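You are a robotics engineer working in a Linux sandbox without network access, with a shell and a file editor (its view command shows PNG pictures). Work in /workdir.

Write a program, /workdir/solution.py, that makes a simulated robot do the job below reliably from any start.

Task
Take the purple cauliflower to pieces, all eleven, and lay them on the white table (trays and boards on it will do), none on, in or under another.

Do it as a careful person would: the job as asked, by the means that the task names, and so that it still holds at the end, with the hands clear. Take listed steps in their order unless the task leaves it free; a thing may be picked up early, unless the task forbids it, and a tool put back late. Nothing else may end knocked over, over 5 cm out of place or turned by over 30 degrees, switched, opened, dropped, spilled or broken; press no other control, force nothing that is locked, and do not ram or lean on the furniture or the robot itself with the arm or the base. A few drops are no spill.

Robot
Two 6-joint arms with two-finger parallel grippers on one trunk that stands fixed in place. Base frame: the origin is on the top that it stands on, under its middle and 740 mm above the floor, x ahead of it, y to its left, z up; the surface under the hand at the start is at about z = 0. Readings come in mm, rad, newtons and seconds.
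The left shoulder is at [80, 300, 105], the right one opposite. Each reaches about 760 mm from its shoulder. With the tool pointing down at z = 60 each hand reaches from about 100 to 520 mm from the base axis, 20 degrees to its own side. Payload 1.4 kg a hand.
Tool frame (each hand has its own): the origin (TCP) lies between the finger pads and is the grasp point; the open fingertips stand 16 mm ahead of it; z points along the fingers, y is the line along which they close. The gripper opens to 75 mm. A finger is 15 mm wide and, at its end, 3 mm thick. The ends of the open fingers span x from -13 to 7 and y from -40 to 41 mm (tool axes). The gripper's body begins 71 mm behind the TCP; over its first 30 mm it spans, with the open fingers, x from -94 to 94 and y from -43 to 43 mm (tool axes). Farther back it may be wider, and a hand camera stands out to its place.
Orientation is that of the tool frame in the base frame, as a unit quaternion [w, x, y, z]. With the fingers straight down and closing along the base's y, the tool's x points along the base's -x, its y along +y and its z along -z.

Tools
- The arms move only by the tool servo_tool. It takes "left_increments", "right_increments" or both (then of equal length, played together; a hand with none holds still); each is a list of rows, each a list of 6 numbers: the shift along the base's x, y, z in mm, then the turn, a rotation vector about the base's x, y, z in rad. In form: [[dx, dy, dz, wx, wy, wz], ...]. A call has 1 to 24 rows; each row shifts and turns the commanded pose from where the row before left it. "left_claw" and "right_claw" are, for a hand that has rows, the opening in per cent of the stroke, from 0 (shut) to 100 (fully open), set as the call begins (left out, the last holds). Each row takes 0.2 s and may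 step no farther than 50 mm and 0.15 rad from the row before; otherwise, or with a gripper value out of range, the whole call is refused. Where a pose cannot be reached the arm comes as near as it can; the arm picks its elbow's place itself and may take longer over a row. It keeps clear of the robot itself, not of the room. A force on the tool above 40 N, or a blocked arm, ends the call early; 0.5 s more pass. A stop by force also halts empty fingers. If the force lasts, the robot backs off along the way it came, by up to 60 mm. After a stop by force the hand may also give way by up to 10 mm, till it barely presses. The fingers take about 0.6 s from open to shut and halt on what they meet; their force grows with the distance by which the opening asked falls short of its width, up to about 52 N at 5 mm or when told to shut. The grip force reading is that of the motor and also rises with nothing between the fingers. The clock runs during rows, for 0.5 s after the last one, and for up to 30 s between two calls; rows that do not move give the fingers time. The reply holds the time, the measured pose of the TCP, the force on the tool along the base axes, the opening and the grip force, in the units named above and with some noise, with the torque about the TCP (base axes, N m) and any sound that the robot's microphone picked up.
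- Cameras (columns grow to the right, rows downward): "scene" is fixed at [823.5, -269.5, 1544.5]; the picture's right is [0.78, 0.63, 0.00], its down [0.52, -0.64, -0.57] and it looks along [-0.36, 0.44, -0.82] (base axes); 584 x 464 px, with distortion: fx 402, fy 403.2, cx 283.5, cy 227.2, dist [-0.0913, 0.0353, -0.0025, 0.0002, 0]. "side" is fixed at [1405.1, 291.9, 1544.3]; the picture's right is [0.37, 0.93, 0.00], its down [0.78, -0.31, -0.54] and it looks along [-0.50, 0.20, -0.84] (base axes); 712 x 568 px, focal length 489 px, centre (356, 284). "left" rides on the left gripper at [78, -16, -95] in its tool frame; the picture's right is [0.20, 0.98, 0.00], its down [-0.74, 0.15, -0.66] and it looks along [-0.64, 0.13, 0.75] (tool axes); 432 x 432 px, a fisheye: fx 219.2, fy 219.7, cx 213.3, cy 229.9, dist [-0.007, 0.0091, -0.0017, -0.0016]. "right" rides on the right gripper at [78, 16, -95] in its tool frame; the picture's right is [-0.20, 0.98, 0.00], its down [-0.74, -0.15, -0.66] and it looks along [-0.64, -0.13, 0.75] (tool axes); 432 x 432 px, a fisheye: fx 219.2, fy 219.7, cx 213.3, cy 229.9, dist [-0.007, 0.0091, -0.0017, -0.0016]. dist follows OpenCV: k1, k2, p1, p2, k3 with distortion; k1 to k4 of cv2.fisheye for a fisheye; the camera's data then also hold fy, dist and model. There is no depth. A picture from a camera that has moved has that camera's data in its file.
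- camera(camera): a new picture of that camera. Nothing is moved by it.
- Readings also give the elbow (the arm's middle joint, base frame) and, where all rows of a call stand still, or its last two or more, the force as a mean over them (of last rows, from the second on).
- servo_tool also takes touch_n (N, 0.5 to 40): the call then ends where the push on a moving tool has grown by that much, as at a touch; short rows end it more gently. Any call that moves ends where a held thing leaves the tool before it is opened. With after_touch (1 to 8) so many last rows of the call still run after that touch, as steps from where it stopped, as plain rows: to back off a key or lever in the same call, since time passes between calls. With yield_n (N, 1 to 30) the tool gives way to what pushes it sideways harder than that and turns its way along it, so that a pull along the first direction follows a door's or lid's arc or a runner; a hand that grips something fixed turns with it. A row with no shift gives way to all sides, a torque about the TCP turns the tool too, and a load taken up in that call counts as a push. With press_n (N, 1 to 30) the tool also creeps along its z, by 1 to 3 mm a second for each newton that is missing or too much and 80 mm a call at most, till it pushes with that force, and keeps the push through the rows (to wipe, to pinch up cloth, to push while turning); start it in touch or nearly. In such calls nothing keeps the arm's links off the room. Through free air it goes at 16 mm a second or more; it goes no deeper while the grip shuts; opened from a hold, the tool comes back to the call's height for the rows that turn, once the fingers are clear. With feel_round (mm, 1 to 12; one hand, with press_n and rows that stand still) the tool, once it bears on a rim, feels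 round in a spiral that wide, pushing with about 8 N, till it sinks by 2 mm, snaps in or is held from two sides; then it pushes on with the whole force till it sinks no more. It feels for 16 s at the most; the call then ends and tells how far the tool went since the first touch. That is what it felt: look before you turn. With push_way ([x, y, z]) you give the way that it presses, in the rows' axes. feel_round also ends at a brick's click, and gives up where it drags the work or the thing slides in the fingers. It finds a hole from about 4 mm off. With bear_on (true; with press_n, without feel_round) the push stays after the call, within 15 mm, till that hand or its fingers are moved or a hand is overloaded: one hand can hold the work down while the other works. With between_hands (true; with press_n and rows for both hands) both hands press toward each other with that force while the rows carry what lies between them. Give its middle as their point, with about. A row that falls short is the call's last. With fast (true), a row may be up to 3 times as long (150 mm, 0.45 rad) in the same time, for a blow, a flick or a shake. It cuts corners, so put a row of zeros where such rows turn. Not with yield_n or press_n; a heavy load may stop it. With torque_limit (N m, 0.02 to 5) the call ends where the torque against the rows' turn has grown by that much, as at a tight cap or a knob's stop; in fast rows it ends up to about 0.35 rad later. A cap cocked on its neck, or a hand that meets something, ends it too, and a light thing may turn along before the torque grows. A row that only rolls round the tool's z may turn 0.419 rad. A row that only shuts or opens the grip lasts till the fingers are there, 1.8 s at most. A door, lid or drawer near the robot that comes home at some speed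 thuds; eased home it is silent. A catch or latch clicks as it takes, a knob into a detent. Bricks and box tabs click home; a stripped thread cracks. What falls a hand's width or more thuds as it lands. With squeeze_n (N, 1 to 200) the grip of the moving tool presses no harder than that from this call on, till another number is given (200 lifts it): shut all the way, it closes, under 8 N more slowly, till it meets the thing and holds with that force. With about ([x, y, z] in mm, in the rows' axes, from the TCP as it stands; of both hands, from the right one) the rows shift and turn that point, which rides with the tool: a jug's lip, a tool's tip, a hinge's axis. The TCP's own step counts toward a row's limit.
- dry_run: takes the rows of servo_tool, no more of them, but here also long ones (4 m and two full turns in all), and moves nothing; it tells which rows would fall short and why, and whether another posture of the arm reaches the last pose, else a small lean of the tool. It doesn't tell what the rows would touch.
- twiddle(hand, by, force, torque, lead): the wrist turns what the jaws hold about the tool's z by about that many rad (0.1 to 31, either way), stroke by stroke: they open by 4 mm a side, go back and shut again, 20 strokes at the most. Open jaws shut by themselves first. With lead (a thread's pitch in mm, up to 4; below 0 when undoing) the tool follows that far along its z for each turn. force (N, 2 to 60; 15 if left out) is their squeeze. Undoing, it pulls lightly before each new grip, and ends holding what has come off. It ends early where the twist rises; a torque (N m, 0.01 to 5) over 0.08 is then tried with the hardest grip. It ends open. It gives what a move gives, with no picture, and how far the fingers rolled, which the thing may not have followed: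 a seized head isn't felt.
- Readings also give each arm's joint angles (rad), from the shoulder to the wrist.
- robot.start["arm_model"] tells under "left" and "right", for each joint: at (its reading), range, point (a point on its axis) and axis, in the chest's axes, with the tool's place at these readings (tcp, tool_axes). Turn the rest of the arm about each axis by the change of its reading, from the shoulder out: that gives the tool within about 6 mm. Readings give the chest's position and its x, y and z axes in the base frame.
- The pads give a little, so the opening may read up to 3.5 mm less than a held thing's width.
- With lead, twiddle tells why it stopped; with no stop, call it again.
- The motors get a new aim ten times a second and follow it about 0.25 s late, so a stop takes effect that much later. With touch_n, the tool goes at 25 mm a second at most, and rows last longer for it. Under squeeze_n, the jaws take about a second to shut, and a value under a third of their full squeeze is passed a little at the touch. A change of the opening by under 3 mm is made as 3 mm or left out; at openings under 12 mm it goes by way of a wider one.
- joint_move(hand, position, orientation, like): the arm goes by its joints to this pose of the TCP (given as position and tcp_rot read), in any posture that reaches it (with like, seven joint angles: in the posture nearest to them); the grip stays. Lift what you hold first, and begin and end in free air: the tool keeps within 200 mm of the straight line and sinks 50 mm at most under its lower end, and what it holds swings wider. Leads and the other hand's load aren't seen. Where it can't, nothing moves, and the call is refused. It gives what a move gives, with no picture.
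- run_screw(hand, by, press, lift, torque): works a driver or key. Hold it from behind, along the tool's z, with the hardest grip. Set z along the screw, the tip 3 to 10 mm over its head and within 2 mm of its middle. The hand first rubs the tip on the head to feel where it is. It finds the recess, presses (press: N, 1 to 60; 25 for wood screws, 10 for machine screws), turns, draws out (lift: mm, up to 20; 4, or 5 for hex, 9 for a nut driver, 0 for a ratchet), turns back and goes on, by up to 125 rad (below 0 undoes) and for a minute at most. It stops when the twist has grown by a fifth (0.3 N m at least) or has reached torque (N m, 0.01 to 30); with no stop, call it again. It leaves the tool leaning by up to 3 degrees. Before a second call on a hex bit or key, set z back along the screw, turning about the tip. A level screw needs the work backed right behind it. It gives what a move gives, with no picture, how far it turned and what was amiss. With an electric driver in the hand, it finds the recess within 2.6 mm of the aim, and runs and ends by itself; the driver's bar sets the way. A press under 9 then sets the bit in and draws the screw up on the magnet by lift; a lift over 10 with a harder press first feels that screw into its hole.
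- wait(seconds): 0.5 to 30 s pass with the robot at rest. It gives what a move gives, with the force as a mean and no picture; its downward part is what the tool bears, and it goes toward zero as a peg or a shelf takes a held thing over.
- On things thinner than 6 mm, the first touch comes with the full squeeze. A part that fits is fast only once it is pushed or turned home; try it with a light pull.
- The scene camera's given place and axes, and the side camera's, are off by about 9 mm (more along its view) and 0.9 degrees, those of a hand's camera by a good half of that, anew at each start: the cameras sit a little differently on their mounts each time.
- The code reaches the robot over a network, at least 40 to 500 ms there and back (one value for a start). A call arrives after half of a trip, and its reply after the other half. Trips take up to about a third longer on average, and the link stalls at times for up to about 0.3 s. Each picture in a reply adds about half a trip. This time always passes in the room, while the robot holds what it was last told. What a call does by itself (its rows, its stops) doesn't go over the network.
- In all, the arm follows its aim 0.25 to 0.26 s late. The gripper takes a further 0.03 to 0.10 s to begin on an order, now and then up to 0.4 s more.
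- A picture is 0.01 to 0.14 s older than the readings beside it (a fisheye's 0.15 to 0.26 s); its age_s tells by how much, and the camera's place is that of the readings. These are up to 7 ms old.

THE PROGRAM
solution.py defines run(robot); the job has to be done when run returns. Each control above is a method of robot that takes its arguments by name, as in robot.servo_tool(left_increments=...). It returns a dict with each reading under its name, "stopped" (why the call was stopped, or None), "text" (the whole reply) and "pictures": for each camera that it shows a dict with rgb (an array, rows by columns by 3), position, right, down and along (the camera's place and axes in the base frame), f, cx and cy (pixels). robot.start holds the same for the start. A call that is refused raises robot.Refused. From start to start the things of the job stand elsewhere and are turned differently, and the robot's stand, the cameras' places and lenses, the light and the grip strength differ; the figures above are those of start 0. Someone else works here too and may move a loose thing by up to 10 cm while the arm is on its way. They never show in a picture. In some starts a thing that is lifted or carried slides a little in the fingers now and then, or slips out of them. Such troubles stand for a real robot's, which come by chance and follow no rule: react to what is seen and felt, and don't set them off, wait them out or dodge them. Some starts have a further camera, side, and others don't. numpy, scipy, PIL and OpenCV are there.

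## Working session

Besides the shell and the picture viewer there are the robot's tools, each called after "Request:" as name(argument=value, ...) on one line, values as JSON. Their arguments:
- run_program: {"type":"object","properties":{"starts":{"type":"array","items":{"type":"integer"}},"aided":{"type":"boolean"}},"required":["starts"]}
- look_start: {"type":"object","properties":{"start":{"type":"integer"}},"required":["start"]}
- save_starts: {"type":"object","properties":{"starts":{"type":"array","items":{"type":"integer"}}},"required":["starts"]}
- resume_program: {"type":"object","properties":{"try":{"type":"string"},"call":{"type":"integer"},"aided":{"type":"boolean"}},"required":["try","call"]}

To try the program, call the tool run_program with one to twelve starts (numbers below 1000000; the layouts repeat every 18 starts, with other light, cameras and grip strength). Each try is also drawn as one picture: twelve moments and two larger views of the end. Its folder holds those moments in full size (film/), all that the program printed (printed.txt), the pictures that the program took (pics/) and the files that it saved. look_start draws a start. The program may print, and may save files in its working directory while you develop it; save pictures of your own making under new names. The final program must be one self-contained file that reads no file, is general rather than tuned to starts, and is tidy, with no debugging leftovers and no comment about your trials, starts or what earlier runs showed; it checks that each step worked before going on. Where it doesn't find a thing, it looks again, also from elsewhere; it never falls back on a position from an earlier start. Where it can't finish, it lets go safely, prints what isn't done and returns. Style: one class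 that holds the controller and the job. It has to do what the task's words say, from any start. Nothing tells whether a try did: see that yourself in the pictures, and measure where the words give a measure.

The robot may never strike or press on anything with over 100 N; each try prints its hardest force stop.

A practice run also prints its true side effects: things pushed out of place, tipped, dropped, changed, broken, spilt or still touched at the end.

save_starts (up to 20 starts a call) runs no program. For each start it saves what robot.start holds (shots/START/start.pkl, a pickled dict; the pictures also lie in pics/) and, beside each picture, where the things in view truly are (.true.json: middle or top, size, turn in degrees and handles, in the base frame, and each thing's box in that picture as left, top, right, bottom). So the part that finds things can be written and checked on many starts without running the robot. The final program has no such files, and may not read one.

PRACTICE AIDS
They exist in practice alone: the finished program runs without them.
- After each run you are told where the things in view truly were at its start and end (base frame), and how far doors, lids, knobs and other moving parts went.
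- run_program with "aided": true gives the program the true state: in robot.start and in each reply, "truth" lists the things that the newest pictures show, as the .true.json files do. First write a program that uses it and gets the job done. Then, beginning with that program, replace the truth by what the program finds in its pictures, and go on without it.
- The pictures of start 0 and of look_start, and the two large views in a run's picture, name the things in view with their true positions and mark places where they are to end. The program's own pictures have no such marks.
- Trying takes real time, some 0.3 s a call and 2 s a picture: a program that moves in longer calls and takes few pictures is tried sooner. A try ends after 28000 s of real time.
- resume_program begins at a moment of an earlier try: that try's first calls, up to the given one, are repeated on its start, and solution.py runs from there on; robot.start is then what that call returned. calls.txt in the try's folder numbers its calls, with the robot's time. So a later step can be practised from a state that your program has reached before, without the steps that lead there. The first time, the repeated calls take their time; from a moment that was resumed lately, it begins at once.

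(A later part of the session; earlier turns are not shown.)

View /workdir/tmp/r142.png

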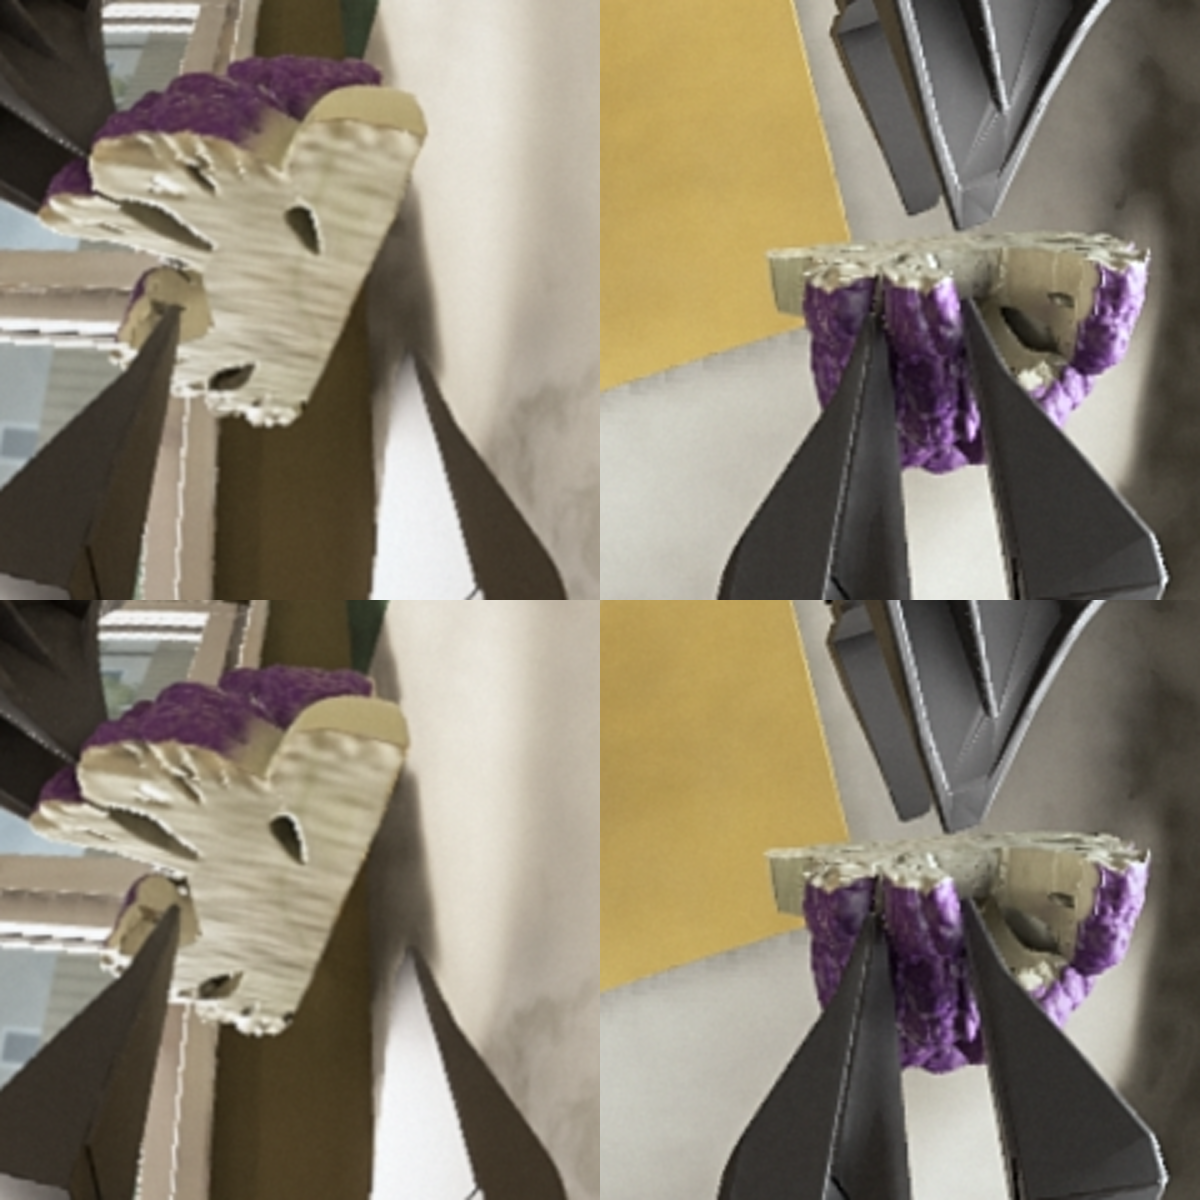

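```bash
cd /workdir && cat src/vision.py src/face.py
```

```text
# ---------------------------------------------------------------- pictures

def make_view(picture, fingers=()):
    """A picture with its camera's data and its masks. The fingers are lists of points in the camera's frame."""
    rgb = np.asarray(picture['rgb']).astype(np.float32)
    soft = cv2.GaussianBlur(rgb, (0, 0), 0.7)
    white = soft[(soft.min(2) > 0.75 * soft.max(2)) & (soft.min(2) > 0.6 * np.percentile(soft, 85))]
    if len(white) > 1000:
        soft *= np.median(white.mean(1, keepdims=True) / white, 0)
    red, green, blue = soft[..., 0], soft[..., 1], soft[..., 2]
    purple = (np.minimum(red, blue) - green) / (np.maximum(red, blue) + 15)
    yellow = ((red + green) / 2 - blue) / (red + 15) * (green > 0.62 * red)
    mask = cv2.morphologyEx((purple > 0.11).astype(np.uint8), cv2.MORPH_OPEN, np.ones((2, 2)))
    view = SimpleNamespace(
        grey=rgb.mean(2), soft=soft, purple=purple, yellow=yellow,
        mask=cv2.morphologyEx(mask, cv2.MORPH_CLOSE, np.ones((7, 7))),
        dark=((soft.max(2) < 0.42 * np.percentile(soft, 85)) & (purple < 0.11)).astype(np.float32),
        focal=np.array([picture['f'], picture.get('fy', picture['f'])]), centre=np.array([picture['cx'], picture['cy']]),
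        fisheye=picture.get('model') == 'fisheye', dist=np.array(picture.get('dist', np.zeros(5)), float),
        pose=pose(picture['position'], square(np.column_stack([picture['right'], picture['down'], picture['along']]))))
    view.fingers = np.zeros_like(view.grey)
    for points in fingers:
        cv2.fillConvexPoly(view.fingers, cv2.convexHull(project(view, points).astype(np.int32)), 1)
    view.fingers = ndimage.maximum_filter(view.fingers, 9)
    return view


def project(view, points):
    """Pixels of points that are given in the camera's frame."""
    k = view.dist
    if view.fisheye:
        off = np.hypot(points[..., 0], points[..., 1]) + 1e-9
        angle = np.arctan2(off, points[..., 2])
        a = np.minimum(angle ** 2, 2.0)
        flat = points[..., :2] * (angle * (1 + a * (k[0] + a * (k[1] + a * (k[2] + a * k[3])))) / off)[..., None]
    else:
        x, y = points[..., 0] / points[..., 2], points[..., 1] / points[..., 2]
        r = np.minimum(x * x + y * y, 2.0)
        gain = 1 + r * (k[0] + r * (k[1] + r * k[4]))
        flat = np.stack([x * gain + 2 * k[2] * x * y + k[3] * (r + 2 * x * x),
                         y * gain + 2 * k[3] * x * y + k[2] * (r + 2 * y * y)], -1)
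    return flat * view.focal + view.centre


def rays(view, pixels):
    """Directions, in the camera's frame, in which pixels are seen."""
    want = flat = (np.asarray(pixels, float) - view.centre) / view.focal
    for _ in range(8):
        size = norm(flat, axis=-1, keepdims=True) + 1e-9
        way = np.concatenate([flat * np.sin(size) / size, np.cos(size)] if view.fisheye else [flat, size * 0 + 1], -1)
        flat = flat + want - (project(view, way) - view.centre) / view.focal
    return unit(way)


def sample(image, pixels):
    pixels = np.asarray(pixels, float)
    return ndimage.map_coordinates(image, [pixels[..., 1], pixels[..., 0]], order=1, mode='nearest')


def within(view, pixels, margin=3):
    return ((pixels > margin) & (pixels < np.array(view.grey.shape[::-1]) - 1 - margin)).all(-1)


def contrast(image, mask, scale):
    """The detail of a picture at one scale inside a mask, evened out in strength."""
    def blur(values, sigma):
        return cv2.GaussianBlur(values * mask, (0, 0), sigma) / (cv2.GaussianBlur(mask, (0, 0), sigma) + 1e-4)
    detail = blur(image, 0.3 * scale) - blur(image, 1.2 * scale)
    return detail / (np.sqrt(blur(detail ** 2, 2 * scale)) + 0.03)


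def render(view, T, parts):
    """Draws the purple of the parts of a head at T in the camera's frame: its mask, its shade and the cells seen."""
    eye = inv(T)[:3, 3]
    facing = (unit(eye - SHAPE.cells) * SHAPE.normals).sum(1)
    seen = np.flatnonzero(np.isin(SHAPE.owner, list(parts)) & (facing > -0.1))
    for name in parts:
        hidden = hidden_by(SHAPE.bodies[name], SHAPE.cells[seen] + 2 * SHAPE.normals[seen], eye)
        seen = seen[~hidden | (SHAPE.owner[seen] == name)]
    seen = seen[np.argsort(-norm(SHAPE.cells[seen] - eye, axis=1))]
    corners = np.round(16 * project(view, apply(T, SHAPE.nodes))).astype(np.int32)[SHAPE.quads[seen]]
    shade = np.zeros_like(view.grey)
    for quad, value in zip(corners, 1 + SHAPE.shade[seen]):
        cv2.fillConvexPoly(shade, quad, value, cv2.LINE_4, 4)
    return (shade > 0).astype(np.float32), shade, seen, facing[seen]


def edge_matches(view, image, pixels, out, reach, least):
    """The pixels where an image falls off most steeply along the outward directions, and whether it does so enough."""
    steps = np.arange(-reach - 2, reach + 2.1, 0.5)
    line = pixels[:, None] + out[:, None] * steps[:, None]
    values = sample(cv2.GaussianBlur(image.astype(np.float32), (0, 0), 1.0), line)
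    drop = values[:, :-8] - values[:, 8:]
    best = (drop * (1 - 0.25 * np.abs(steps[4:-4]) / reach)).argmax(1)
    near = np.clip(drop - 0.6 * drop[np.arange(len(drop)), best, None], 0, None) * (np.abs(np.arange(drop.shape[1]) - best[:, None]) < 5)
    found = pixels + out * (near @ steps[4:-4] / (near.sum(1) + 1e-9))[:, None]
    return found, (near.max(1, initial=0) > 0.4 * least) & (sample(view.fingers, found) < 0.5) & within(view, found)


def outline_matches(view, T, mask, seen, reach):
    """Points on the drawn purple's outline, its outward direction there, and where the real outline lies, if it does."""
    points = SHAPE.nodes[np.unique(SHAPE.quads[seen])]
    pixels = project(view, apply(T, points))
    soft = cv2.GaussianBlur(cv2.morphologyEx(mask, cv2.MORPH_CLOSE, np.ones((7, 7))), (0, 0), 2.0)
    level = sample(soft, pixels)
    rim = np.flatnonzero((level < 0.68) & within(view, pixels) & (sample(view.fingers, pixels) < 0.5))
    rim = rim[np.argsort(level[rim])]
    rim = rim[np.unique(pixels[rim] // 5, axis=0, return_index=True)[1]]
    out = -unit(np.stack([sample(slope, pixels[rim]) for slope in np.gradient(soft)[::-1]], -1))
    return points[rim], out, *edge_matches(view, view.mask, pixels[rim], out, reach, 0.55)


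def board_matches(view, B, reach):
    """Likewise for the outline of the board, whose top is at B in the camera's frame."""
    eye, points, outward = inv(B)[:3, 3], [], []
    for way in (X, Y, -X, -Y):
        edge = way * BOARD - Z * BOARD * (eye @ way > np.abs(way) @ BOARD)
        points.append(edge + np.linspace(-0.9, 0.9, 25)[:, None] * np.cross(Z, way) * BOARD)
        outward.append(np.tile(way, (25, 1)))
    points, outward = np.vstack(points), np.vstack(outward)
    pixels = project(view, apply(B, points))
    out = unit(project(view, apply(B, points + np.cross(Z, outward))) - pixels)[:, ::-1] * [-1, 1]
    found, good = edge_matches(view, view.yellow.clip(0, None), pixels, out, reach, 0.17)
    return points, out, found, good & (sample(view.mask + view.dark, found + 3 * out) < 0.5) & within(view, pixels)


def patch_matches(real, drawn, pixels, reach):
    """Where the patches of the drawn picture round some pixels lie in the real one, and how alike they are."""
    half = 8 + reach // 3
    pad = half + reach
    real, drawn = np.pad(real, pad), np.pad(drawn, pad)
    found, alike = pixels.copy(), np.zeros(len(pixels))
    for i, (x, y) in enumerate(np.round(pixels).astype(int) + pad):
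        score = cv2.matchTemplate(real[y - pad:y + pad + 1, x - pad:x + pad + 1],
                                  drawn[y - half:y + half + 1, x - half:x + half + 1], cv2.TM_CCORR_NORMED)
        _, best, _, (u, v) = cv2.minMaxLoc(score)
        if 0 < u < 2 * reach and 0 < v < 2 * reach:
            low, high = score[[v, v - 1], [u - 1, u]], score[[v, v + 1], [u + 1, u]]
            found[i] += np.array([u, v]) - reach + 0.5 * (high - low) / (2 * best - low - high + 1e-9)
            alike[i] = best
    return found, alike


def track(view, T, B, parts, slack=(10.0, 0.08), reaches=(27, 12, 5, 3)):
    """Fits the poses of the head (T) and of the board that it lies on (B, or None) in the camera's frame to a picture.

    Returns both, and the share of the head's outline that fits."""
    start, light, real_mask = T, np.log(view.grey + 10), view.mask.astype(np.float32)
    middle = np.mean([SHAPE.bodies[name].middle for name in parts], 0)
    trust = np.r_[np.repeat(1 / np.array(slack), 3), 0.02, 0.02, 2]
    for reach in reaches:
        mask, shade, seen, facing = render(view, T, parts)
        edge, out, found, good = outline_matches(view, T, mask, seen, reach)
        if good.sum() < 8:
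            return start, B, 0.0
        cells = SHAPE.cells[seen[facing > 0.3]]
        pixels = project(view, apply(T, cells))
        pick = np.flatnonzero(within(view, pixels) & (sample(ndimage.minimum_filter(mask, 7), pixels) > 0.5))
        pick = pick[np.unique(pixels[pick] // (9 + reach // 3), axis=0, return_index=True)[1]]
        scale = 2.8 + 0.08 * reach
        real, drawn = contrast(light, real_mask, scale) * real_mask, contrast(shade, mask, scale) * mask
        spots, alike = patch_matches(real, drawn, pixels[pick], reach)
        matches = [(edge, out, found, 0.6 * good)]
        matches += [(cells[pick], np.tile(way, (len(pick), 1)), spots, np.clip(3 * (alike - 0.45), 0, 1)) for way in np.eye(2)]
        rim = board_matches(view, T if B is None else B, reach + 2)
        matches.append((*rim[:3], rim[3] * (B is not None)))
        points, ways, targets, weight = (np.concatenate(column) for column in zip(*matches))
        on_board = np.arange(len(points)) >= len(points) - len(rim[0])
        for width in np.geomspace(reach, 0.7 + reach / 20, 12):
            plane = T if B is None else B
            there, pivot = np.where(on_board[:, None], apply(plane, points), apply(T, points)), apply(T, middle)
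            now = project(view, there)
            slopes = 10 * np.stack([((project(view, there + 0.1 * way) - now) * ways).sum(1) for way in (X, Y, Z)], 1)
            miss = ((targets - now) * ways).sum(1)
            off = np.where(on_board | (np.arange(len(points)) < len(edge)), miss, norm(targets - now, axis=1))
            w = weight / (1 + (off / width) ** 2) / max(1, width / 3)
            turning = np.cross(there - pivot, slopes)
            sliding = np.c_[slopes @ plane[:3, :2], turning @ plane[:3, 2]] * on_board[:, None]
            back = np.r_[apply(start, middle) - pivot, rotvec(start[:3, :3] @ T[:3, :3].T), 0, 0, 0]
            rows = np.vstack([np.c_[slopes, turning, sliding] * w[:, None], np.diag(trust)])
            step = np.linalg.lstsq(rows, np.r_[miss * w, back * trust], rcond=None)[0]
            motion = pose(step[:3]) @ about(pivot, step[3:6])
            T = motion @ T
            if B is not None:
                B = motion @ pose(B[:3, :2] @ step[6:8]) @ about(pivot, step[8] * B[:3, 2]) @ B
    pixel = norm(apply(T, middle)) / view.focal[0]
    return T, B, float(np.mean(good / (1 + (miss[:len(edge)] / max(1.5, 1.2 / pixel)) ** 2)))


@functools.lru_cache(None)
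def face_edges(parts):
    """Points round what is left of the upright cut face and round its hole, the outward direction and a weight for each."""
    drawn = np.zeros((440, 640), np.uint8)
    for corners, value in [(FACE[name], 1) for name in set(parts) & set(FACE)] + [(HOLE, 0)]:
        drawn = cv2.morphologyEx(drawn, cv2.MORPH_CLOSE, np.ones((5, 5)))
        cv2.fillPoly(drawn, [np.round(4 * (np.reshape(corners, (-1, 2)) + [60, 10])).astype(np.int32)], value)
    rim = np.vstack([ring[::8 if len(ring) > 200 else 5, 0] for ring in cv2.findContours(drawn, cv2.RETR_LIST, cv2.CHAIN_APPROX_NONE)[0]])
    down, right = np.gradient(cv2.GaussianBlur(drawn.astype(np.float32), (0, 0), 3))
    out = -unit(np.c_[sample(right, rim), np.zeros(len(rim)), sample(down, rim)])
    points = np.c_[rim[:, 0] / 4 - 60, np.zeros(len(rim)), rim[:, 1] / 4 - 10]
    return points, out, np.where(norm(points - [-15, 0, 17], axis=1) < 8.5, 1.5, 1)


def track_face(view, T, parts, slack=(10.0, 0.08)):
    """Fits the head's pose in the camera's frame to the edges of its cut face. Returns it, and the share that fits."""
    points, outward, worth = face_edges(parts)
    pit = np.array([[-18.5, 0, 19.7], [-16, 0, 18.7], [-13.5, 0, 17], [-21, 0, 14], [-15, 0, 11], [-5, 0, 11], [-7, 0, 18], [-10, 0, 23]])
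    middle, start = points.mean(0), T
    crowns = SHAPE.cells[render(view, T, parts)[2]]
    crowns = crowns[::len(crowns) // 120 + 1]
    purple = cv2.GaussianBlur(np.maximum(view.mask, 0.6 * np.maximum(view.dark, view.fingers)), (0, 0), 1.5)
    light = cv2.GaussianBlur(np.log(view.soft + 30), (0, 0), 0.8)
    slopes = [np.gradient(light[..., colour])[::-1] for colour in range(3)]
    cream = cv2.GaussianBlur(1 - np.maximum(view.dark, view.purple > 0.11).astype(np.float32), (0, 0), 1.0)

    def rounded(pixels):
        return tuple(np.moveaxis(np.round(pixels).astype(int).clip(0, np.array(light.shape[1::-1]) - 1), -1, 0)[::-1])

    def seen_at(T):
        pixels = project(view, apply(T, points))
        along = unit(project(view, apply(T, points + 0.5 * np.cross(Y, outward))) - pixels)[..., ::-1] * [-1, 1]
        return pixels, along * np.sign(dot(along, project(view, apply(T, points + 0.5 * outward)) - pixels))[..., None]

    def edginess(pixels, out):
        at = rounded(pixels)
        drop = np.array([-right[at] * out[..., 0] - down[at] * out[..., 1] for right, down in slopes])
        twist = np.array([right[at] * out[..., 1] - down[at] * out[..., 0] for right, down in slopes])
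        strength = np.maximum(drop - np.abs(twist), -0.5 * drop - np.abs(twist)).max(0).clip(0, None)
        return strength / (strength + 0.02) * cream[rounded(pixels - 2.5 * out)]

    def pit_depth(T):
        level = light[..., 1][rounded(project(view, apply(T, pit)))]
        return np.clip((np.sort(level[..., 3:])[..., 1] - level[..., :3].mean(-1) - 0.5 * np.ptp(level[..., 3:], axis=-1)) / 0.3, 0, 1)

    def merit(T):
        off = inv(start) @ T
        far = (norm(apply(off, middle) - middle, axis=-1) / slack[0]) ** 2 + (norm(rotvec(off), axis=-1) / slack[1]) ** 2
        crowned = purple[rounded(project(view, apply(T, crowns)))].sum(-1) / (len(crowns) + 20)
        return edginess(*seen_at(T)) @ worth / worth.sum() + 0.15 * pit_depth(T) + 0.3 * crowned - 0.003 * far

    def moved(T, x):
        return T @ pose(x[..., :3]) @ pose(pit[1]) @ pose(axes=rot(x[..., 3:])) @ pose(-pit[1])

    def refined(T):
        for reach in (5, 3, 2):
            pixels, out = seen_at(T)
            steps = np.arange(-reach, reach + 0.1, 0.5)
            profile = edginess(pixels[:, None] + out[:, None] * steps[:, None], out[:, None])
            share = np.clip(profile - 0.8 * profile.max(1, keepdims=True), 0, None) * (np.abs(steps - steps[profile.argmax(1), None]) < 2)
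            found, weight = pixels + out * (share @ steps / (share.sum(1) + 1e-9))[:, None], profile.max(1) * worth

            def misses(x):
                miss = dot(project(view, apply(moved(T, x), points)) - found, out)
                off = inv(start) @ moved(T, x)
                return np.r_[weight * miss / np.sqrt(1 + np.abs(miss)), (apply(off, middle) - middle) / slack[0], rotvec(off) / slack[1]]

            T = moved(T, least_squares(misses, np.zeros(6), x_scale=np.repeat([1, 0.02], 3), max_nfev=8).x)
        return T

    sight = unit(apply(start, pit[1]))
    sides = np.arange(-3 * slack[0] - 6, 3 * slack[0] + 6, 1.0)
    shifted_poses = pose(np.stack(np.meshgrid(sides, sides), -1).reshape(-1, 2) @ frame(sight, Y)[:, :2].T) @ start
    promise = merit(shifted_poses) + 0.3 * pit_depth(shifted_poses)
    random, fits = np.random.default_rng(0), []
    for _ in range(3):
        tried = shifted_poses[promise.argmax(), None]
        promise[norm(shifted_poses[:, :3, 3] - tried[0, :3, 3], axis=1) < 7] = -9
        for spread in (1.3, 0.8, 0.5, 0.3, 0.15):
            x = random.normal(size=(700, 7)) * np.r_[np.full(3, 0.4 + spread / 2), np.full(3, spread * slack[1]), spread * slack[0]]
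            parents = np.resize(tried, (700, 4, 4))
            tried = np.vstack([tried, pose(x[:, 6:] * unit(apply(parents, pit[1]))) @ moved(parents, x[:, :6])])
            tried = tried[np.argsort(-merit(tried))[:int(20 * spread)]]
        fits.append(refined(tried[0]))
    T = max(fits, key=merit)
    covered = sample(view.dark, seen_at(T)[0]).mean()
    facing = unit(inv(T)[:3, 3] - middle)[1] > 0.25  # seen edge on, the face would fit any straight edge
    return T, facing * float(edginess(*seen_at(T)).mean() / max(0.6, 1 - covered) + 0.1 * (pit_depth(T) - 0.7))
```

```bash
cd /workdir && cat src/grips.py src/stage.py src/arm.py; cut -c1-200 src/tables.py | head -100
```

```text
# ---------------------------------------------------------------- grips, in the head's frame

# A floret comes off along z, so they are taken from the top down. For each: where the tip of the finger on its lower
# side goes, the way that the fingers point, the way to the other finger, the opening to come with, the force with
# which that tip is worked into a seam, and the least opening of a grip that goes deep enough to hold.
GRIPS = dict(
    D=([26, -43, 70], [-0.15, 0.2, -0.96], [-0.12, 1, 0], 49, 10, 12),
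    G=([-23, -15, 68], [0.24, 0.25, -0.94], [0.96, 0, 0.25], 39, 12, 18),
    B=([75, -13, 36], [-0.72, 0.23, -0.66], [-0.68, -0.05, 0.73], 50, 12, 22),
    I=([-36, -18, 19], [0.42, 0.25, -0.88], [0.9, 0.03, 0.43], 42, 5, 19),
    J=([-18.5, -35.5, -10], [0.75, 0.66, 0], Z, 64, 0, 31),
    H=([-5.5, -43.5, -9], [0.5, 0.87, 0], Z, 68, 0, 35),
    E=([-5, -54, 39], [-0.36, 0.68, -0.64], [0.78, 0.59, 0.19], 58, 0, 27.5),
    F=([19.5, -47, -10], [0.02, 1, 0], Z, 58, 0, 26.5),
    C=([43, -35, -10], [-0.52, 0.85, 0], Z, 58, 0, 28),
    A=([56.5, -12, -10], [-0.97, 0.24, 0], Z, 52, 0, 22))
VEER = dict(E=[0.15, -0.5, 0], J=[-0.33, -0.03, 0])  # pulled aside too: E in line with the core's hold, J away from H
TAPER = 0.35  # rad from a tool's z to the middle line of its fingers


def both_rolls(middle, axes, lean=0.0, **rest):
    """The two grips that have their fingertips on either side of a point; side tells which finger is the lower one."""
    rolls = axes @ rot(-lean * Y), axes @ FLIP[:3, :3] @ rot(-lean * Y)
    return [SimpleNamespace(pose=pose(middle - R @ TIP, R), way=axes[:, 2], side=side, **rest) for side, R in zip((-1, 1), rolls)]


def grips_on(name, parts, swings=(0, -0.2, 0.2, -0.4, 0.4)):
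    """Ways to take a floret, each with a measure of its faults."""
    tip, z, y, gap, push, _ = GRIPS[name]
    axes, grips = frame(z, y), []
    pivot = tip + axes @ [0, gap / 2 + 1.5, -10 * (push == 0)]
    for swing in swings:
        R = axes @ rot(swing * Y)
        grips += both_rolls(pivot + R[:, 2] * 10 * (push == 0), R, TAPER * (y is Z), name=name, tip=np.array(tip, float), gap=gap,
                            push=push, fault=(swing / 0.3) ** 2)
    dome = np.isin(SHAPE.owner, list(parts))
    for grip in grips:
        in_view = dot(unit(apply(grip.pose, [78, 0, -140]) - SHAPE.cells[dome]), SHAPE.normals[dome]).clip(0).sum()
        grip.fault += (max(0, 350 - in_view) / 90) ** 2
        fingers = apply(grip.pose, np.vstack([finger_points(gap - 18, 5) - margin * X for margin in (0, 4)]))
        for other in set(parts) - {name, CORE} if not push else ():
            grip.fault += (max(0, 6 - distance_to(SHAPE.bodies[other], fingers).min()) / 2) ** 2
    return {'J': grips[:6:2], 'H': grips[1::2]}.get(name, grips) if 'H' in parts else grips  # or a finger catches on the next one


def stem_grips(parts):
    """Ways to take the stem, with one pad on a cut face and the broad side of the fingers away from the florets."""
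    grips = []
    for closing, aside in ((-Y, Z), (Z, -Y)):
        for lean in np.radians(np.arange(-90, 91, 15)):
            z = np.cos(lean) * X - np.sin(lean) * aside
            middle = (-41 if set(parts) & set('IJ') else -36) * X + 11.5 * closing + 5.5 * aside + 4 * z
            grips += both_rolls(middle, frame(z, closing), name=STEM, gap=42, push=0, fault=5 + lean ** 2)
    return [grip for grip in grips if grip.pose[0, 0] > -0.1]


def core_grip(hand, parts):
    """How a hand holds the core: from the upright cut face, between its underside and the seat of floret D.

    While B is there, that seat is too narrow for more than the end of a finger."""
    depth = 15 if 'B' in parts else 19
    return both_rolls([16.5, -depth, 17.5], frame(-Y, Z), 0.3, name=CORE, gap=58, push=0, fault=0, depth=depth)[hand == 'left']


def lookouts(mount):
    """Poses of a hand, in the form of grips, in which its camera faces the dome."""
    along = -direction(78, 38)
    cameras = [pose(HEART - 215 * along, frame(along, rot(roll * along) @ X) @ rot(-0.3 * X)) for roll in np.arange(0, 6.2, 0.52)]
    return [SimpleNamespace(pose=camera @ inv(mount), name=CORE, gap=75, push=0, fault=0) for camera in cameras]


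def next_part(parts):
    return next((name for name in GRIPS if name in parts), CORE)


def root_of(name):
    return HEART + ROOT * SHAPE.axis.get(name, 0)


def resting_poses(parts):
    """The ways in which what is left of the head may lie on a level top, the steadiest first."""
    points = np.vstack([SHAPE.bodies[name].points for name in parts])
    middle = np.average([SHAPE.bodies[name].middle for name in parts], 0, [1 + 1.5 * (name == CORE) for name in parts])
    ways = np.vstack([-Z, Y, SPHERE])
    height = ((points - middle) @ ways.T).max(0)
    steady = height < np.where(ways @ ways.T > 0.94, height, 999).min(1) + 1.5
    downs = [0, 1]
    for i in np.argsort(height):
        if steady[i] and (ways[downs] @ ways[i]).max() < 0.92:
            downs.append(i)
    return [pose((height[i] + middle @ ways[i]) * Z, frame(-ways[i], np.cross(ways[i], [1, 0, 0.01])).T) for i in downs]


# ---------------------------------------------------------------- where the two hands work together

PULL = 27  # N; no floret is pulled harder
BRUISE = 35.5  # N; nor does a finger press harder on one
CLAMP = 50  # N; the squeeze on the core
LAG = 0.43  # rad; an arm counts as blocked when a joint is much farther than this from its aim
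KNUCKLES = np.array([(0, 0, 16), (-90, -50, -70), (-90, 50, -70), (10, -55, -70), (10, 55, -70), (100, 0, -105),
                     (-80, 0, -205), (-10, 0, -205), (-45, -36, -205), (-45, 36, -205)], float)


def strain_cost(arm, T, point, force):
    """How awkward it is for an arm to reach tool poses and to pull there; also the middle line of the arm."""
    angles, margin = posture(arm, T)
    bent = angles + strain(arm, angles, point, force)
    (_, joints, _), (sprung, sprung_joints, _) = forward(arm, angles), forward(arm, bent)
    away, away_margin = posture(arm, back(T, 70))
    margin = np.min([margin, away_margin, np.minimum(bent - arm.limits[0], arm.limits[1] - bent).min(1)], 0)
    points = np.concatenate([apply(T, KNUCKLES), apply(sprung, KNUCKLES), apply(sprung, [[0, 0, 70]])], 1)
    links = np.concatenate([joints[:, 2:], sprung_joints[:, 2:], forward(arm, away)[1][:, 2:]], 1)
    room = np.min([points[..., 2].min(1) - 80, links[..., 2].min(1) - 110, elbow_room(points) - 30, elbow_room(links) - 60], 0)
    jump = norm(sprung[:, :3, 3] - T[:, :3, 3], axis=1)
    cost = (np.maximum(0, 0.2 - margin) / 0.06) ** 2 + (np.maximum(0, -room) / 8) ** 2 + jump / 60
    cost += (np.maximum(0, np.maximum(np.abs(bent - angles).max(1), 0.8 * norm(bent - angles, axis=1)) - LAG) / 0.04) ** 2
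    return cost, angles, np.concatenate([joints[:, 2:], (joints[:, 2:3] + joints[:, 3:4]) / 2], 1)


def stage(arms, hold, grips, faults, point, pull, up, random, near):
    """A pose of the head in which one arm, near to a posture, can hold it and the other can pull at a point (both in its frame).

    The longer up is, the more is it kept upright. Returns the pose, the number of the grip that the other arm takes, and the cost."""
    count, brood = 20000, 4000
    T = pose(random.uniform([220, -120, 120], [500, 120, 380], (count, 3)), Rotation.random(count, random).as_matrix())
    picks = random.integers(len(grips), size=count)
    for spread in np.geomspace(0.5, 0.03, 10):
        force, heart = T[:, :3, :3] @ pull, apply(T, point)
        fits = strain_cost(arms[0], T @ hold, heart, -force), strain_cost(arms[1], T @ grips[picks], heart, force)
        room = norm(fits[0][2][:, :, None] - fits[1][2][:, None], axis=3).min((1, 2))
        cost = fits[0][0] + fits[1][0] + faults[picks] + (np.maximum(0, 130 - room) / 10) ** 2 + (heart[:, 2] / 200) ** 2
        cost += norm((heart - [330, 0, 0])[:, :2] / 150, axis=1) ** 2 + (norm(up) - T[:, 2, :3] @ up) ** 2 + 0.15 * norm(fits[0][1] - near, axis=1)
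        best = np.argsort(cost)[:int(900 * spread)]
        result = T[best[0]], picks[best[0]], cost[best[0]]
        parents = np.resize(best, brood)
        T, picks, size = T[parents], picks[parents], spread * (np.arange(brood) >= len(best))[:, None]
        T = pose(T[:, :3, 3] + 100 * size * random.normal(size=(brood, 3)), rot(size * random.normal(size=(brood, 3))) @ T[:, :3, :3])
        picks = np.where(random.random(brood) < 0.5 * size[:, 0], random.integers(len(grips), size=brood), picks)
    return result


# ---------------------------------------------------------------- the arms

HANDS = ('left', 'right')
OTHER = dict(left='right', right='left')
JOINTS = [0, 1, 3, 4, 5, 6]
STIFFNESS = np.array([80e3, 80e3, 80e3, 10e3, 10e3, 10e3])  # N mm for each rad that a joint is off its aim
FRICTION = np.array([6, 14, 15, 14, 10, 10]) / 1000  # rad by which a moving joint trails its aim
TIP = np.array([2.0, 0, 16])
FLIP = pose(axes=rot(np.pi * Z))
POLE = np.array([10.0, 0])


def elbow_room(points):
    """How far points lie inside the space over the table that is free of walls, and from the robot's pole."""
    return np.min([700 - points[..., 0], 425 - np.abs(points[..., 1]), points[..., 0] + 190,
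                   norm(points[..., :2] - POLE, axis=-1) - 55], 0).min(-1)


def make_arm(model, chest):
    axes = unit(np.array(model['axis'])[JOINTS]) @ chest[:3, :3].T
    points = apply(chest, np.array(model['point'])[JOINTS])
    tool = chest @ pose(model['tcp'], square(np.array(model['tool_axes']).T))
    wrist = points[5] + axes[5] * dot(points[4] - points[5], axes[5])
    arm = SimpleNamespace(
        home=np.array(model['at'])[JOINTS], limits=np.array(model['range'])[JOINTS].T, axes=axes, points=points, tool=tool,
        cross=np.array([np.cross(np.eye(3), axis) for axis in axes]), wrist=apply(inv(tool), wrist),
        lengths=norm(np.diff(np.vstack([points[1:4], wrist]), axis=0), axis=1))
    arm.zero = bearings(arm, tool)[0]
    arm.signs = np.sign(np.diag(bearings(arm, forward(arm, arm.home + 0.1 * np.eye(6))[0])[0] - arm.zero))
    return arm


def forward(arm, angles):
    """The tool's pose, and a point and the direction of each joint's axis, for one posture or many."""
    change = (angles - arm.home)[..., None, None]
    turns = np.eye(3) + np.sin(change) * arm.cross + (1 - np.cos(change)) * (arm.cross @ arm.cross)
    R, shift, points, axes = np.eye(3), 0, np.empty(angles.shape + (3,)), np.empty(angles.shape + (3,))
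    for i in range(6):
        points[..., i, :], axes[..., i, :] = R @ arm.points[i] + shift, R @ arm.axes[i]
        R = R @ turns[..., i, :, :]
        shift = points[..., i, :] - R @ arm.points[i]
    return pose(shift, R) @ arm.tool, points, axes


def joint_errors(arms, pairs, levels):
    """How far each joint of both arms stands off its reading, going by sightings of the head.

    The two sightings of a pair show it in one place, and those in levels show it upright on the board."""
    def misses(x):
        def seen(sight):
            return forward(arms[sight.hand], sight.angles + x.reshape(2, 6)[HANDS.index(sight.hand)])[0] @ sight.head
        found = [x / 0.04]
        for A, B in (map(seen, pair) for pair in pairs):
            found += [(apply(A, [15, -20, 20]) - apply(B, [15, -20, 20])) / 5, rotvec(A @ inv(B)) / 0.035]
        for A in map(seen, levels):
            found += [(apply(A, [20, -30, 0]) - BOARD)[2:] / 4, A[:2, 2] / 0.02]
        return np.concatenate(found)

    return dict(zip(HANDS, least_squares(misses, np.zeros(12), loss='soft_l1', f_scale=2, x_scale=0.04).x.reshape(2, 6)))


def bearings(arm, T):
    """The six angles that a pose of the tool asks of an ideal arm, and how far the wrist is inside its reach."""
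    wrist, z = apply(T, arm.wrist) - arm.points[0], T[..., :3, 2]
    ahead = unit(wrist * [1, 1, 0])
    aside = np.cross(Z, ahead)
    hand = unit(z - aside * dot(z, aside)[..., None])
    upper, fore, short = arm.lengths
    shoulder = arm.points[1] - arm.points[0]
    out = dot(wrist - short * hand, ahead) - norm(shoulder[:2])
    up = wrist[..., 2] - short * hand[..., 2] - shoulder[2]
    bend = np.arccos(np.clip((out ** 2 + up ** 2 - upper ** 2 - fore ** 2) / (2 * upper * fore), -1, 0.94))
    lift = np.arctan2(up, out) + np.arctan2(fore * np.sin(bend), upper + fore * np.cos(bend))
    pitch = np.arctan2(dot(hand, ahead), -hand[..., 2]) - lift + bend
    hinge = np.cross(aside, hand)
    roll = np.arctan2(dot(T[..., :3, 1], hinge), dot(T[..., :3, 0], hinge))
    angles = [np.arctan2(ahead[..., 1], ahead[..., 0]), lift, bend, pitch, np.arcsin(dot(z, aside).clip(-1, 1)), roll]
    return np.stack(angles, -1), np.minimum(upper + fore - np.hypot(out, up), dot(wrist, ahead) - 100)


def posture(arm, T):
    """Rough joint angles for one pose or many, and how far inside their limits they lie."""
    angles, slack = bearings(arm, T)
    angles = arm.home + arm.signs * (angles - arm.zero)
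    margin = np.minimum(angles - arm.limits[0], arm.limits[1] - angles) - [0, 0, 0, 0, 0.2, 0]
    return angles, np.minimum(margin.min(-1), (slack - 10) / 150)


def jacobian(T, points, axes):
    return np.vstack([np.cross(axes, T[:3, 3] - points).T, axes.T])


def inverse(arm, goal, angles, margin=0.03):
    """Joint angles for a pose of the tool, sought from the given ones; None if there are none."""
    scale = np.repeat([1.0, 200.0], 3)
    for _ in range(40):
        T, points, axes = forward(arm, angles)
        miss = np.r_[goal[:3, 3] - T[:3, 3], rotvec(goal[:3, :3] @ T[:3, :3].T)] * scale
        if norm(miss) < 0.1:
            return angles
        J = jacobian(T, points, axes) * scale[:, None]
        step = np.linalg.solve(J.T @ J + 25 * np.eye(6), J.T @ miss)
        angles = np.clip(angles + step * min(1, 0.4 / np.abs(step).max()), arm.limits[0] + margin, arm.limits[1] - margin)
    return None


def strain(arm, angles, point, force):
    """How far the joints' aims must lie ahead for the hand to exert a force at a point (both in the base frame)."""
    _, points, axes = forward(arm, angles)
    return dot(np.cross(axes, point[..., None, :] - points), force[..., None, :]) / STIFFNESS


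def finger_points(gap, spacing=12):
    """Points on the two fingers, in the tool's frame."""
    outline = []
    for z in np.r_[np.arange(16, -26, -spacing), -38, -58]:
        edges = np.interp(-z, [-16, -6, 4, 25, 38, 54], [-3, -12, -21, -40, -60, -95]), np.interp(-z, [-16, 18], [7, 11])
        outline += [(x, z) for x in np.linspace(*edges, int((edges[1] - edges[0]) / (spacing * (1.6 - z / 30))) + 2)]
    x, z = np.array(outline).T
    thick = np.interp(-z, [-16, 8, 42, 70], [3, 5, 28, 15])
    points = np.vstack([np.c_[x, side * (1e-3 + share * thick), z] for side in (-1, 1) for share in (0, 1)])
    return points + np.sign(points * Y) * np.asarray(gap)[..., None, None] / 2


def palm_points(camera):
    """Points on the rest of a gripper, with its camera."""
    ring = np.radians(np.arange(0, 360, 45))
    points = [[(x, y, z) for x in (-90, -55, -22, 10) for y in (-50, 0, 50) for z in (-82, -65)]]
    points += [np.c_[36 * np.cos(ring) - 44.5, 36 * np.sin(ring), np.full(8, z)] for z in (-100, -135, -170, -205)]
    points.append([camera * share + (1 - share) * np.array([10, 0, -110]) for share in (0, 0.35, 0.7)])
    points.append([camera + [2 + x, y, z - 5] for x in (-14, 14) for y in (-14, 14) for z in (-14, 14)])
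    return np.vstack(points)


def hand_points(gap, camera):
    return np.vstack([finger_points(gap), palm_points(camera)])
# The cauliflower's dome by direction from its heart. Columns run from the tip (0 degrees) to the stem (144 degrees),
# rows from the upright cut face to the one that it lies on.
# Its radius in mm, two digits for every 3 degrees:
RADIUS = """
76717071737374767570687275788082818082807879818281818283828585858282817976737975676561595755535151
76717071747474777672707377798283828283817980838584838486868584838384838280747476716865605755535151
76717171747475777774727479808283838484827981858686868686868584838585848482757577767269656057535351
76717171757575777775737680818283848484827982858686868686858483838585848482767577777571696560585651
76717173757576777775747781818283848483827981848585868686868482818484848381767677777472706861585651
76717174767676787875747781818283848382817979838485868686868582828484848381767677767372706860545251
76717275767676787875747780818283838383828078818486878786868482848585858281787677757372706860535251
76717276767677787876747679808183838384848278798487878786858283858586858381807677757271696761575651
76717376777677787876757578808183838384858379798286878684838184858585858381807777757471696661605651
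76717376777676787877757578808183838385858379787983848382818184848484848280797576767573706562605651
76717376777676787978767577808183838384848279787981828081818386858484848281787575767673696561565551
76717475777676798079777576798184848483828079798083848384848485858585848281787676767573696561595651
76717475777676798079787675778184848381807980828486878786868483838484848280777676747371676461615651
76717475777676787980797674768083838179787983848587888787878683828283838279757574737067666461605651
76727474767676787979787674747780807977788183848687878787878785808081818076737372716865646259575651
76727474767676787979787673747677787877778182848687878686868684797778787876737272706764636258565551
76737474767676787878777572737577798179777982848586868585858482797879808078747376757165656359575651
76737474767676787878777573747779828382797882858686858484838181818182838380777577777369656462595651
76747474767676777879777574787980838483817880858687868484828183848283838381777576767472666463605651
76757475777677787879777575808081828484848179828586858383818284858483828180787575757472686362615651
76757475777677787878767577818180828384848379808284838182828385858483828180787474757471696562615651
76757476777577787778767578818281818284858480798384838485848384848383828180787475757471686663595651
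76757477777475787777757578828381818284848481828585848586858383848382818179777475757471686663605651
76767577777274777777757478828282828283848280838685858585868583848383828078767576767370686664615651
76767577777274777776757478818283848382817979828586868686868583838383828077767576757371686564615651
76767577777374767776747478818283858482807879828486878787868583818383828177757576767472696563605651
76767577767473747675737378808284858582807879828486878787868582818283838278747475767573706663585651
76767576757372727574737377798384858483807979848586868787868683808283838179757475767472686463605551
76767676747272707473727378798183848383807979848585858586878784808082828079777373727268635960585451
76767676747271697372727378798081828283827978838584848486878581798081817978747272687163595756565351
76767676747270697272727278797978808182827978828183828284868580797980817976747171676761595757565351
"""
# Its shade from dark (0) to light (9), a digit for every 1.5 degrees; a dot where it is not purple:
SHADE = """
............................5....................................6..............................
...............6...........557......77..................667..7424678656544476...................
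..............567.....55...6677..6677797334456667545666677686742456555665436665.5...............
.............55677..34556.555646435565662345764654555667776565236676456754235775555.............
.............45767763456773464655556666633467657566675556756752577565666642258975555466.........
............545867752456753576766567667622454667767645676547643566566776643258977654456555......
........7..55457688424455466877445676886125746676654567666687545676567766532678556556555555.....
.......6776555567994244556775333456888862266688555666666556764467765667765226876565566555555....
......4677555565798424566875245465677776335778846655567556543247777787765432688756556665555.....
......4676555566787424567773356676776787535568756645674466752146543467776433468876756676666.....
......4676556467787424567774466767766766644578447667754677863254544444675433568766766466665.....
.....54676656567896524556774566766563245533654345456545777753566676665355433586556777556655.....
.....44676756567886524565775556755762467632435467656655667633555666666456543586436777666665.....
....554666755566566533566865556856835666642334677566676777524666755567666543477535677566665.....
....554566755554577541556965555765635756652135677667667866336766666565577653467544445656665.....
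....664566653333577552545864545776546767774355677567777775246766666666668754476446543456665.....
...76645676413346885524347645556664575788753665677788878643677766677765777544674567644456554....
...66645666414456875623457734667764555778764765787777766634666656766755778643675666555545555....
...66645667425566775632456854577753766888862564666677766623544556656654666643577776456544566....
...67645567425666765743357843466444667888741232344554246325566556755565654422456776554544576....
..667645567535756876753357833455454577887633321222321133224587665665556775533567786765564576....
..567645567535746876774358734455656666777523532453432255433587666677656675434777765676655667....
..56664566754564678677435744556777775788743664356556556654447665777776677543577688656665555.....
..56654576754664678678525744666778876777434565556567656876445765767666667544787578666556655.....
..56654576744554778778525645666777877873135775557677766777534666876766866546886587675566665.....
..56654477644554777767754445676778868751256856657777765766543566676877776447986677666876665.....
..66654476654454666876875445677778867623377956567776665567654456678777666448877766567876665.....
..666545866544556568778743556667777663145787555676567756667654445577776664487787655677665543....
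..666645856544656567879843556667868631255785466666667656677765334456777542145666554465444432....
..666645757535655567868853357666556520366774566677676645667765422235675431002443343232234434....
..566645657634545566867752024322235410367853567567677646777765322234433442015553332222455544....
..566655658634544566766731122112335652366753466567666556777654454454444564136765444325665546....
..566754658625554566776622222224457875356455566556666557776644555666655665357886555437865556....
...55754658625665556675523332345567887545247666546656556556545666666677685347897666547666657....
...55755567524665557885634452456566888621248676666644666764345676567677675335797666555456766....
...55755576534555557985424683357576988630257766767645787643466666666767665435787665566547756....
...55745676554554568986125795347567787652146766777765786434577766556656566434777666666548856....
...55745675564555568976135897346566786775236677678777663125577767555566776443576777666547766....
...55746675574666568866235799545577566887634577677655542136676767566666676533567677655646766....
...54645765575577668854255699734566566788731456555435443235776766566667676533677677656656666....
...54545765576567767852265588824555665688840033333223566424776765556677676433678666656555655....
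....4544766576467867852354678964545567678871145444236777523676665566566776433577666565466655....
....4554655566467877742454679886444577589884356666347888742466566655677666423576666565566655....
....4554655567357888732455569886543566579853467887647788642366665666666556424687655565576555....
....4554555657357888631456558874643577578622578888745676554367767666556566425788655454686565....
....455.455557446887530457667744773467777513577887654555666357666766445567535787655445675565....
.....5..065557555787531457567544786357777314567766556655676534676676555457435786655456665654....
........065557764678531457655464787346765234566666657765687533576665676455446877654575555754....
.........65656794677522566742566777634674135466546767764577643466656777545445786545876556754....
.........55656796676522566732557778774684035554546666766477653456667765545435786457766666754....
.........55665798576413567644455768776786244655655667766446642446666666644334676576666655654....
.........4366579966610355755663565777668613777466666666666656446766666564322476587676554445.....
.........035656896561024464577556577765883267855755556675676643566567755533335578666554.........
.........03565579876201433457774665665388445868565555556678765256766656655433468754553..........
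.........235665899773026633467645655663783358776445564467666652466655565675454675545............
..........146748797860269524466566547776723458775345543566776623556665567755565755..............
..........035756688.8225895..5565645677772245666773444656667663255655567775447555...............
..........224766589..325799...467.565787842555667789..555676664.6.4..6.776435755................
..........613775.7....2.68.....6.....67...2565...789...45555666.........6.....6.................
...........0167...................................7........656..................................
"""
```

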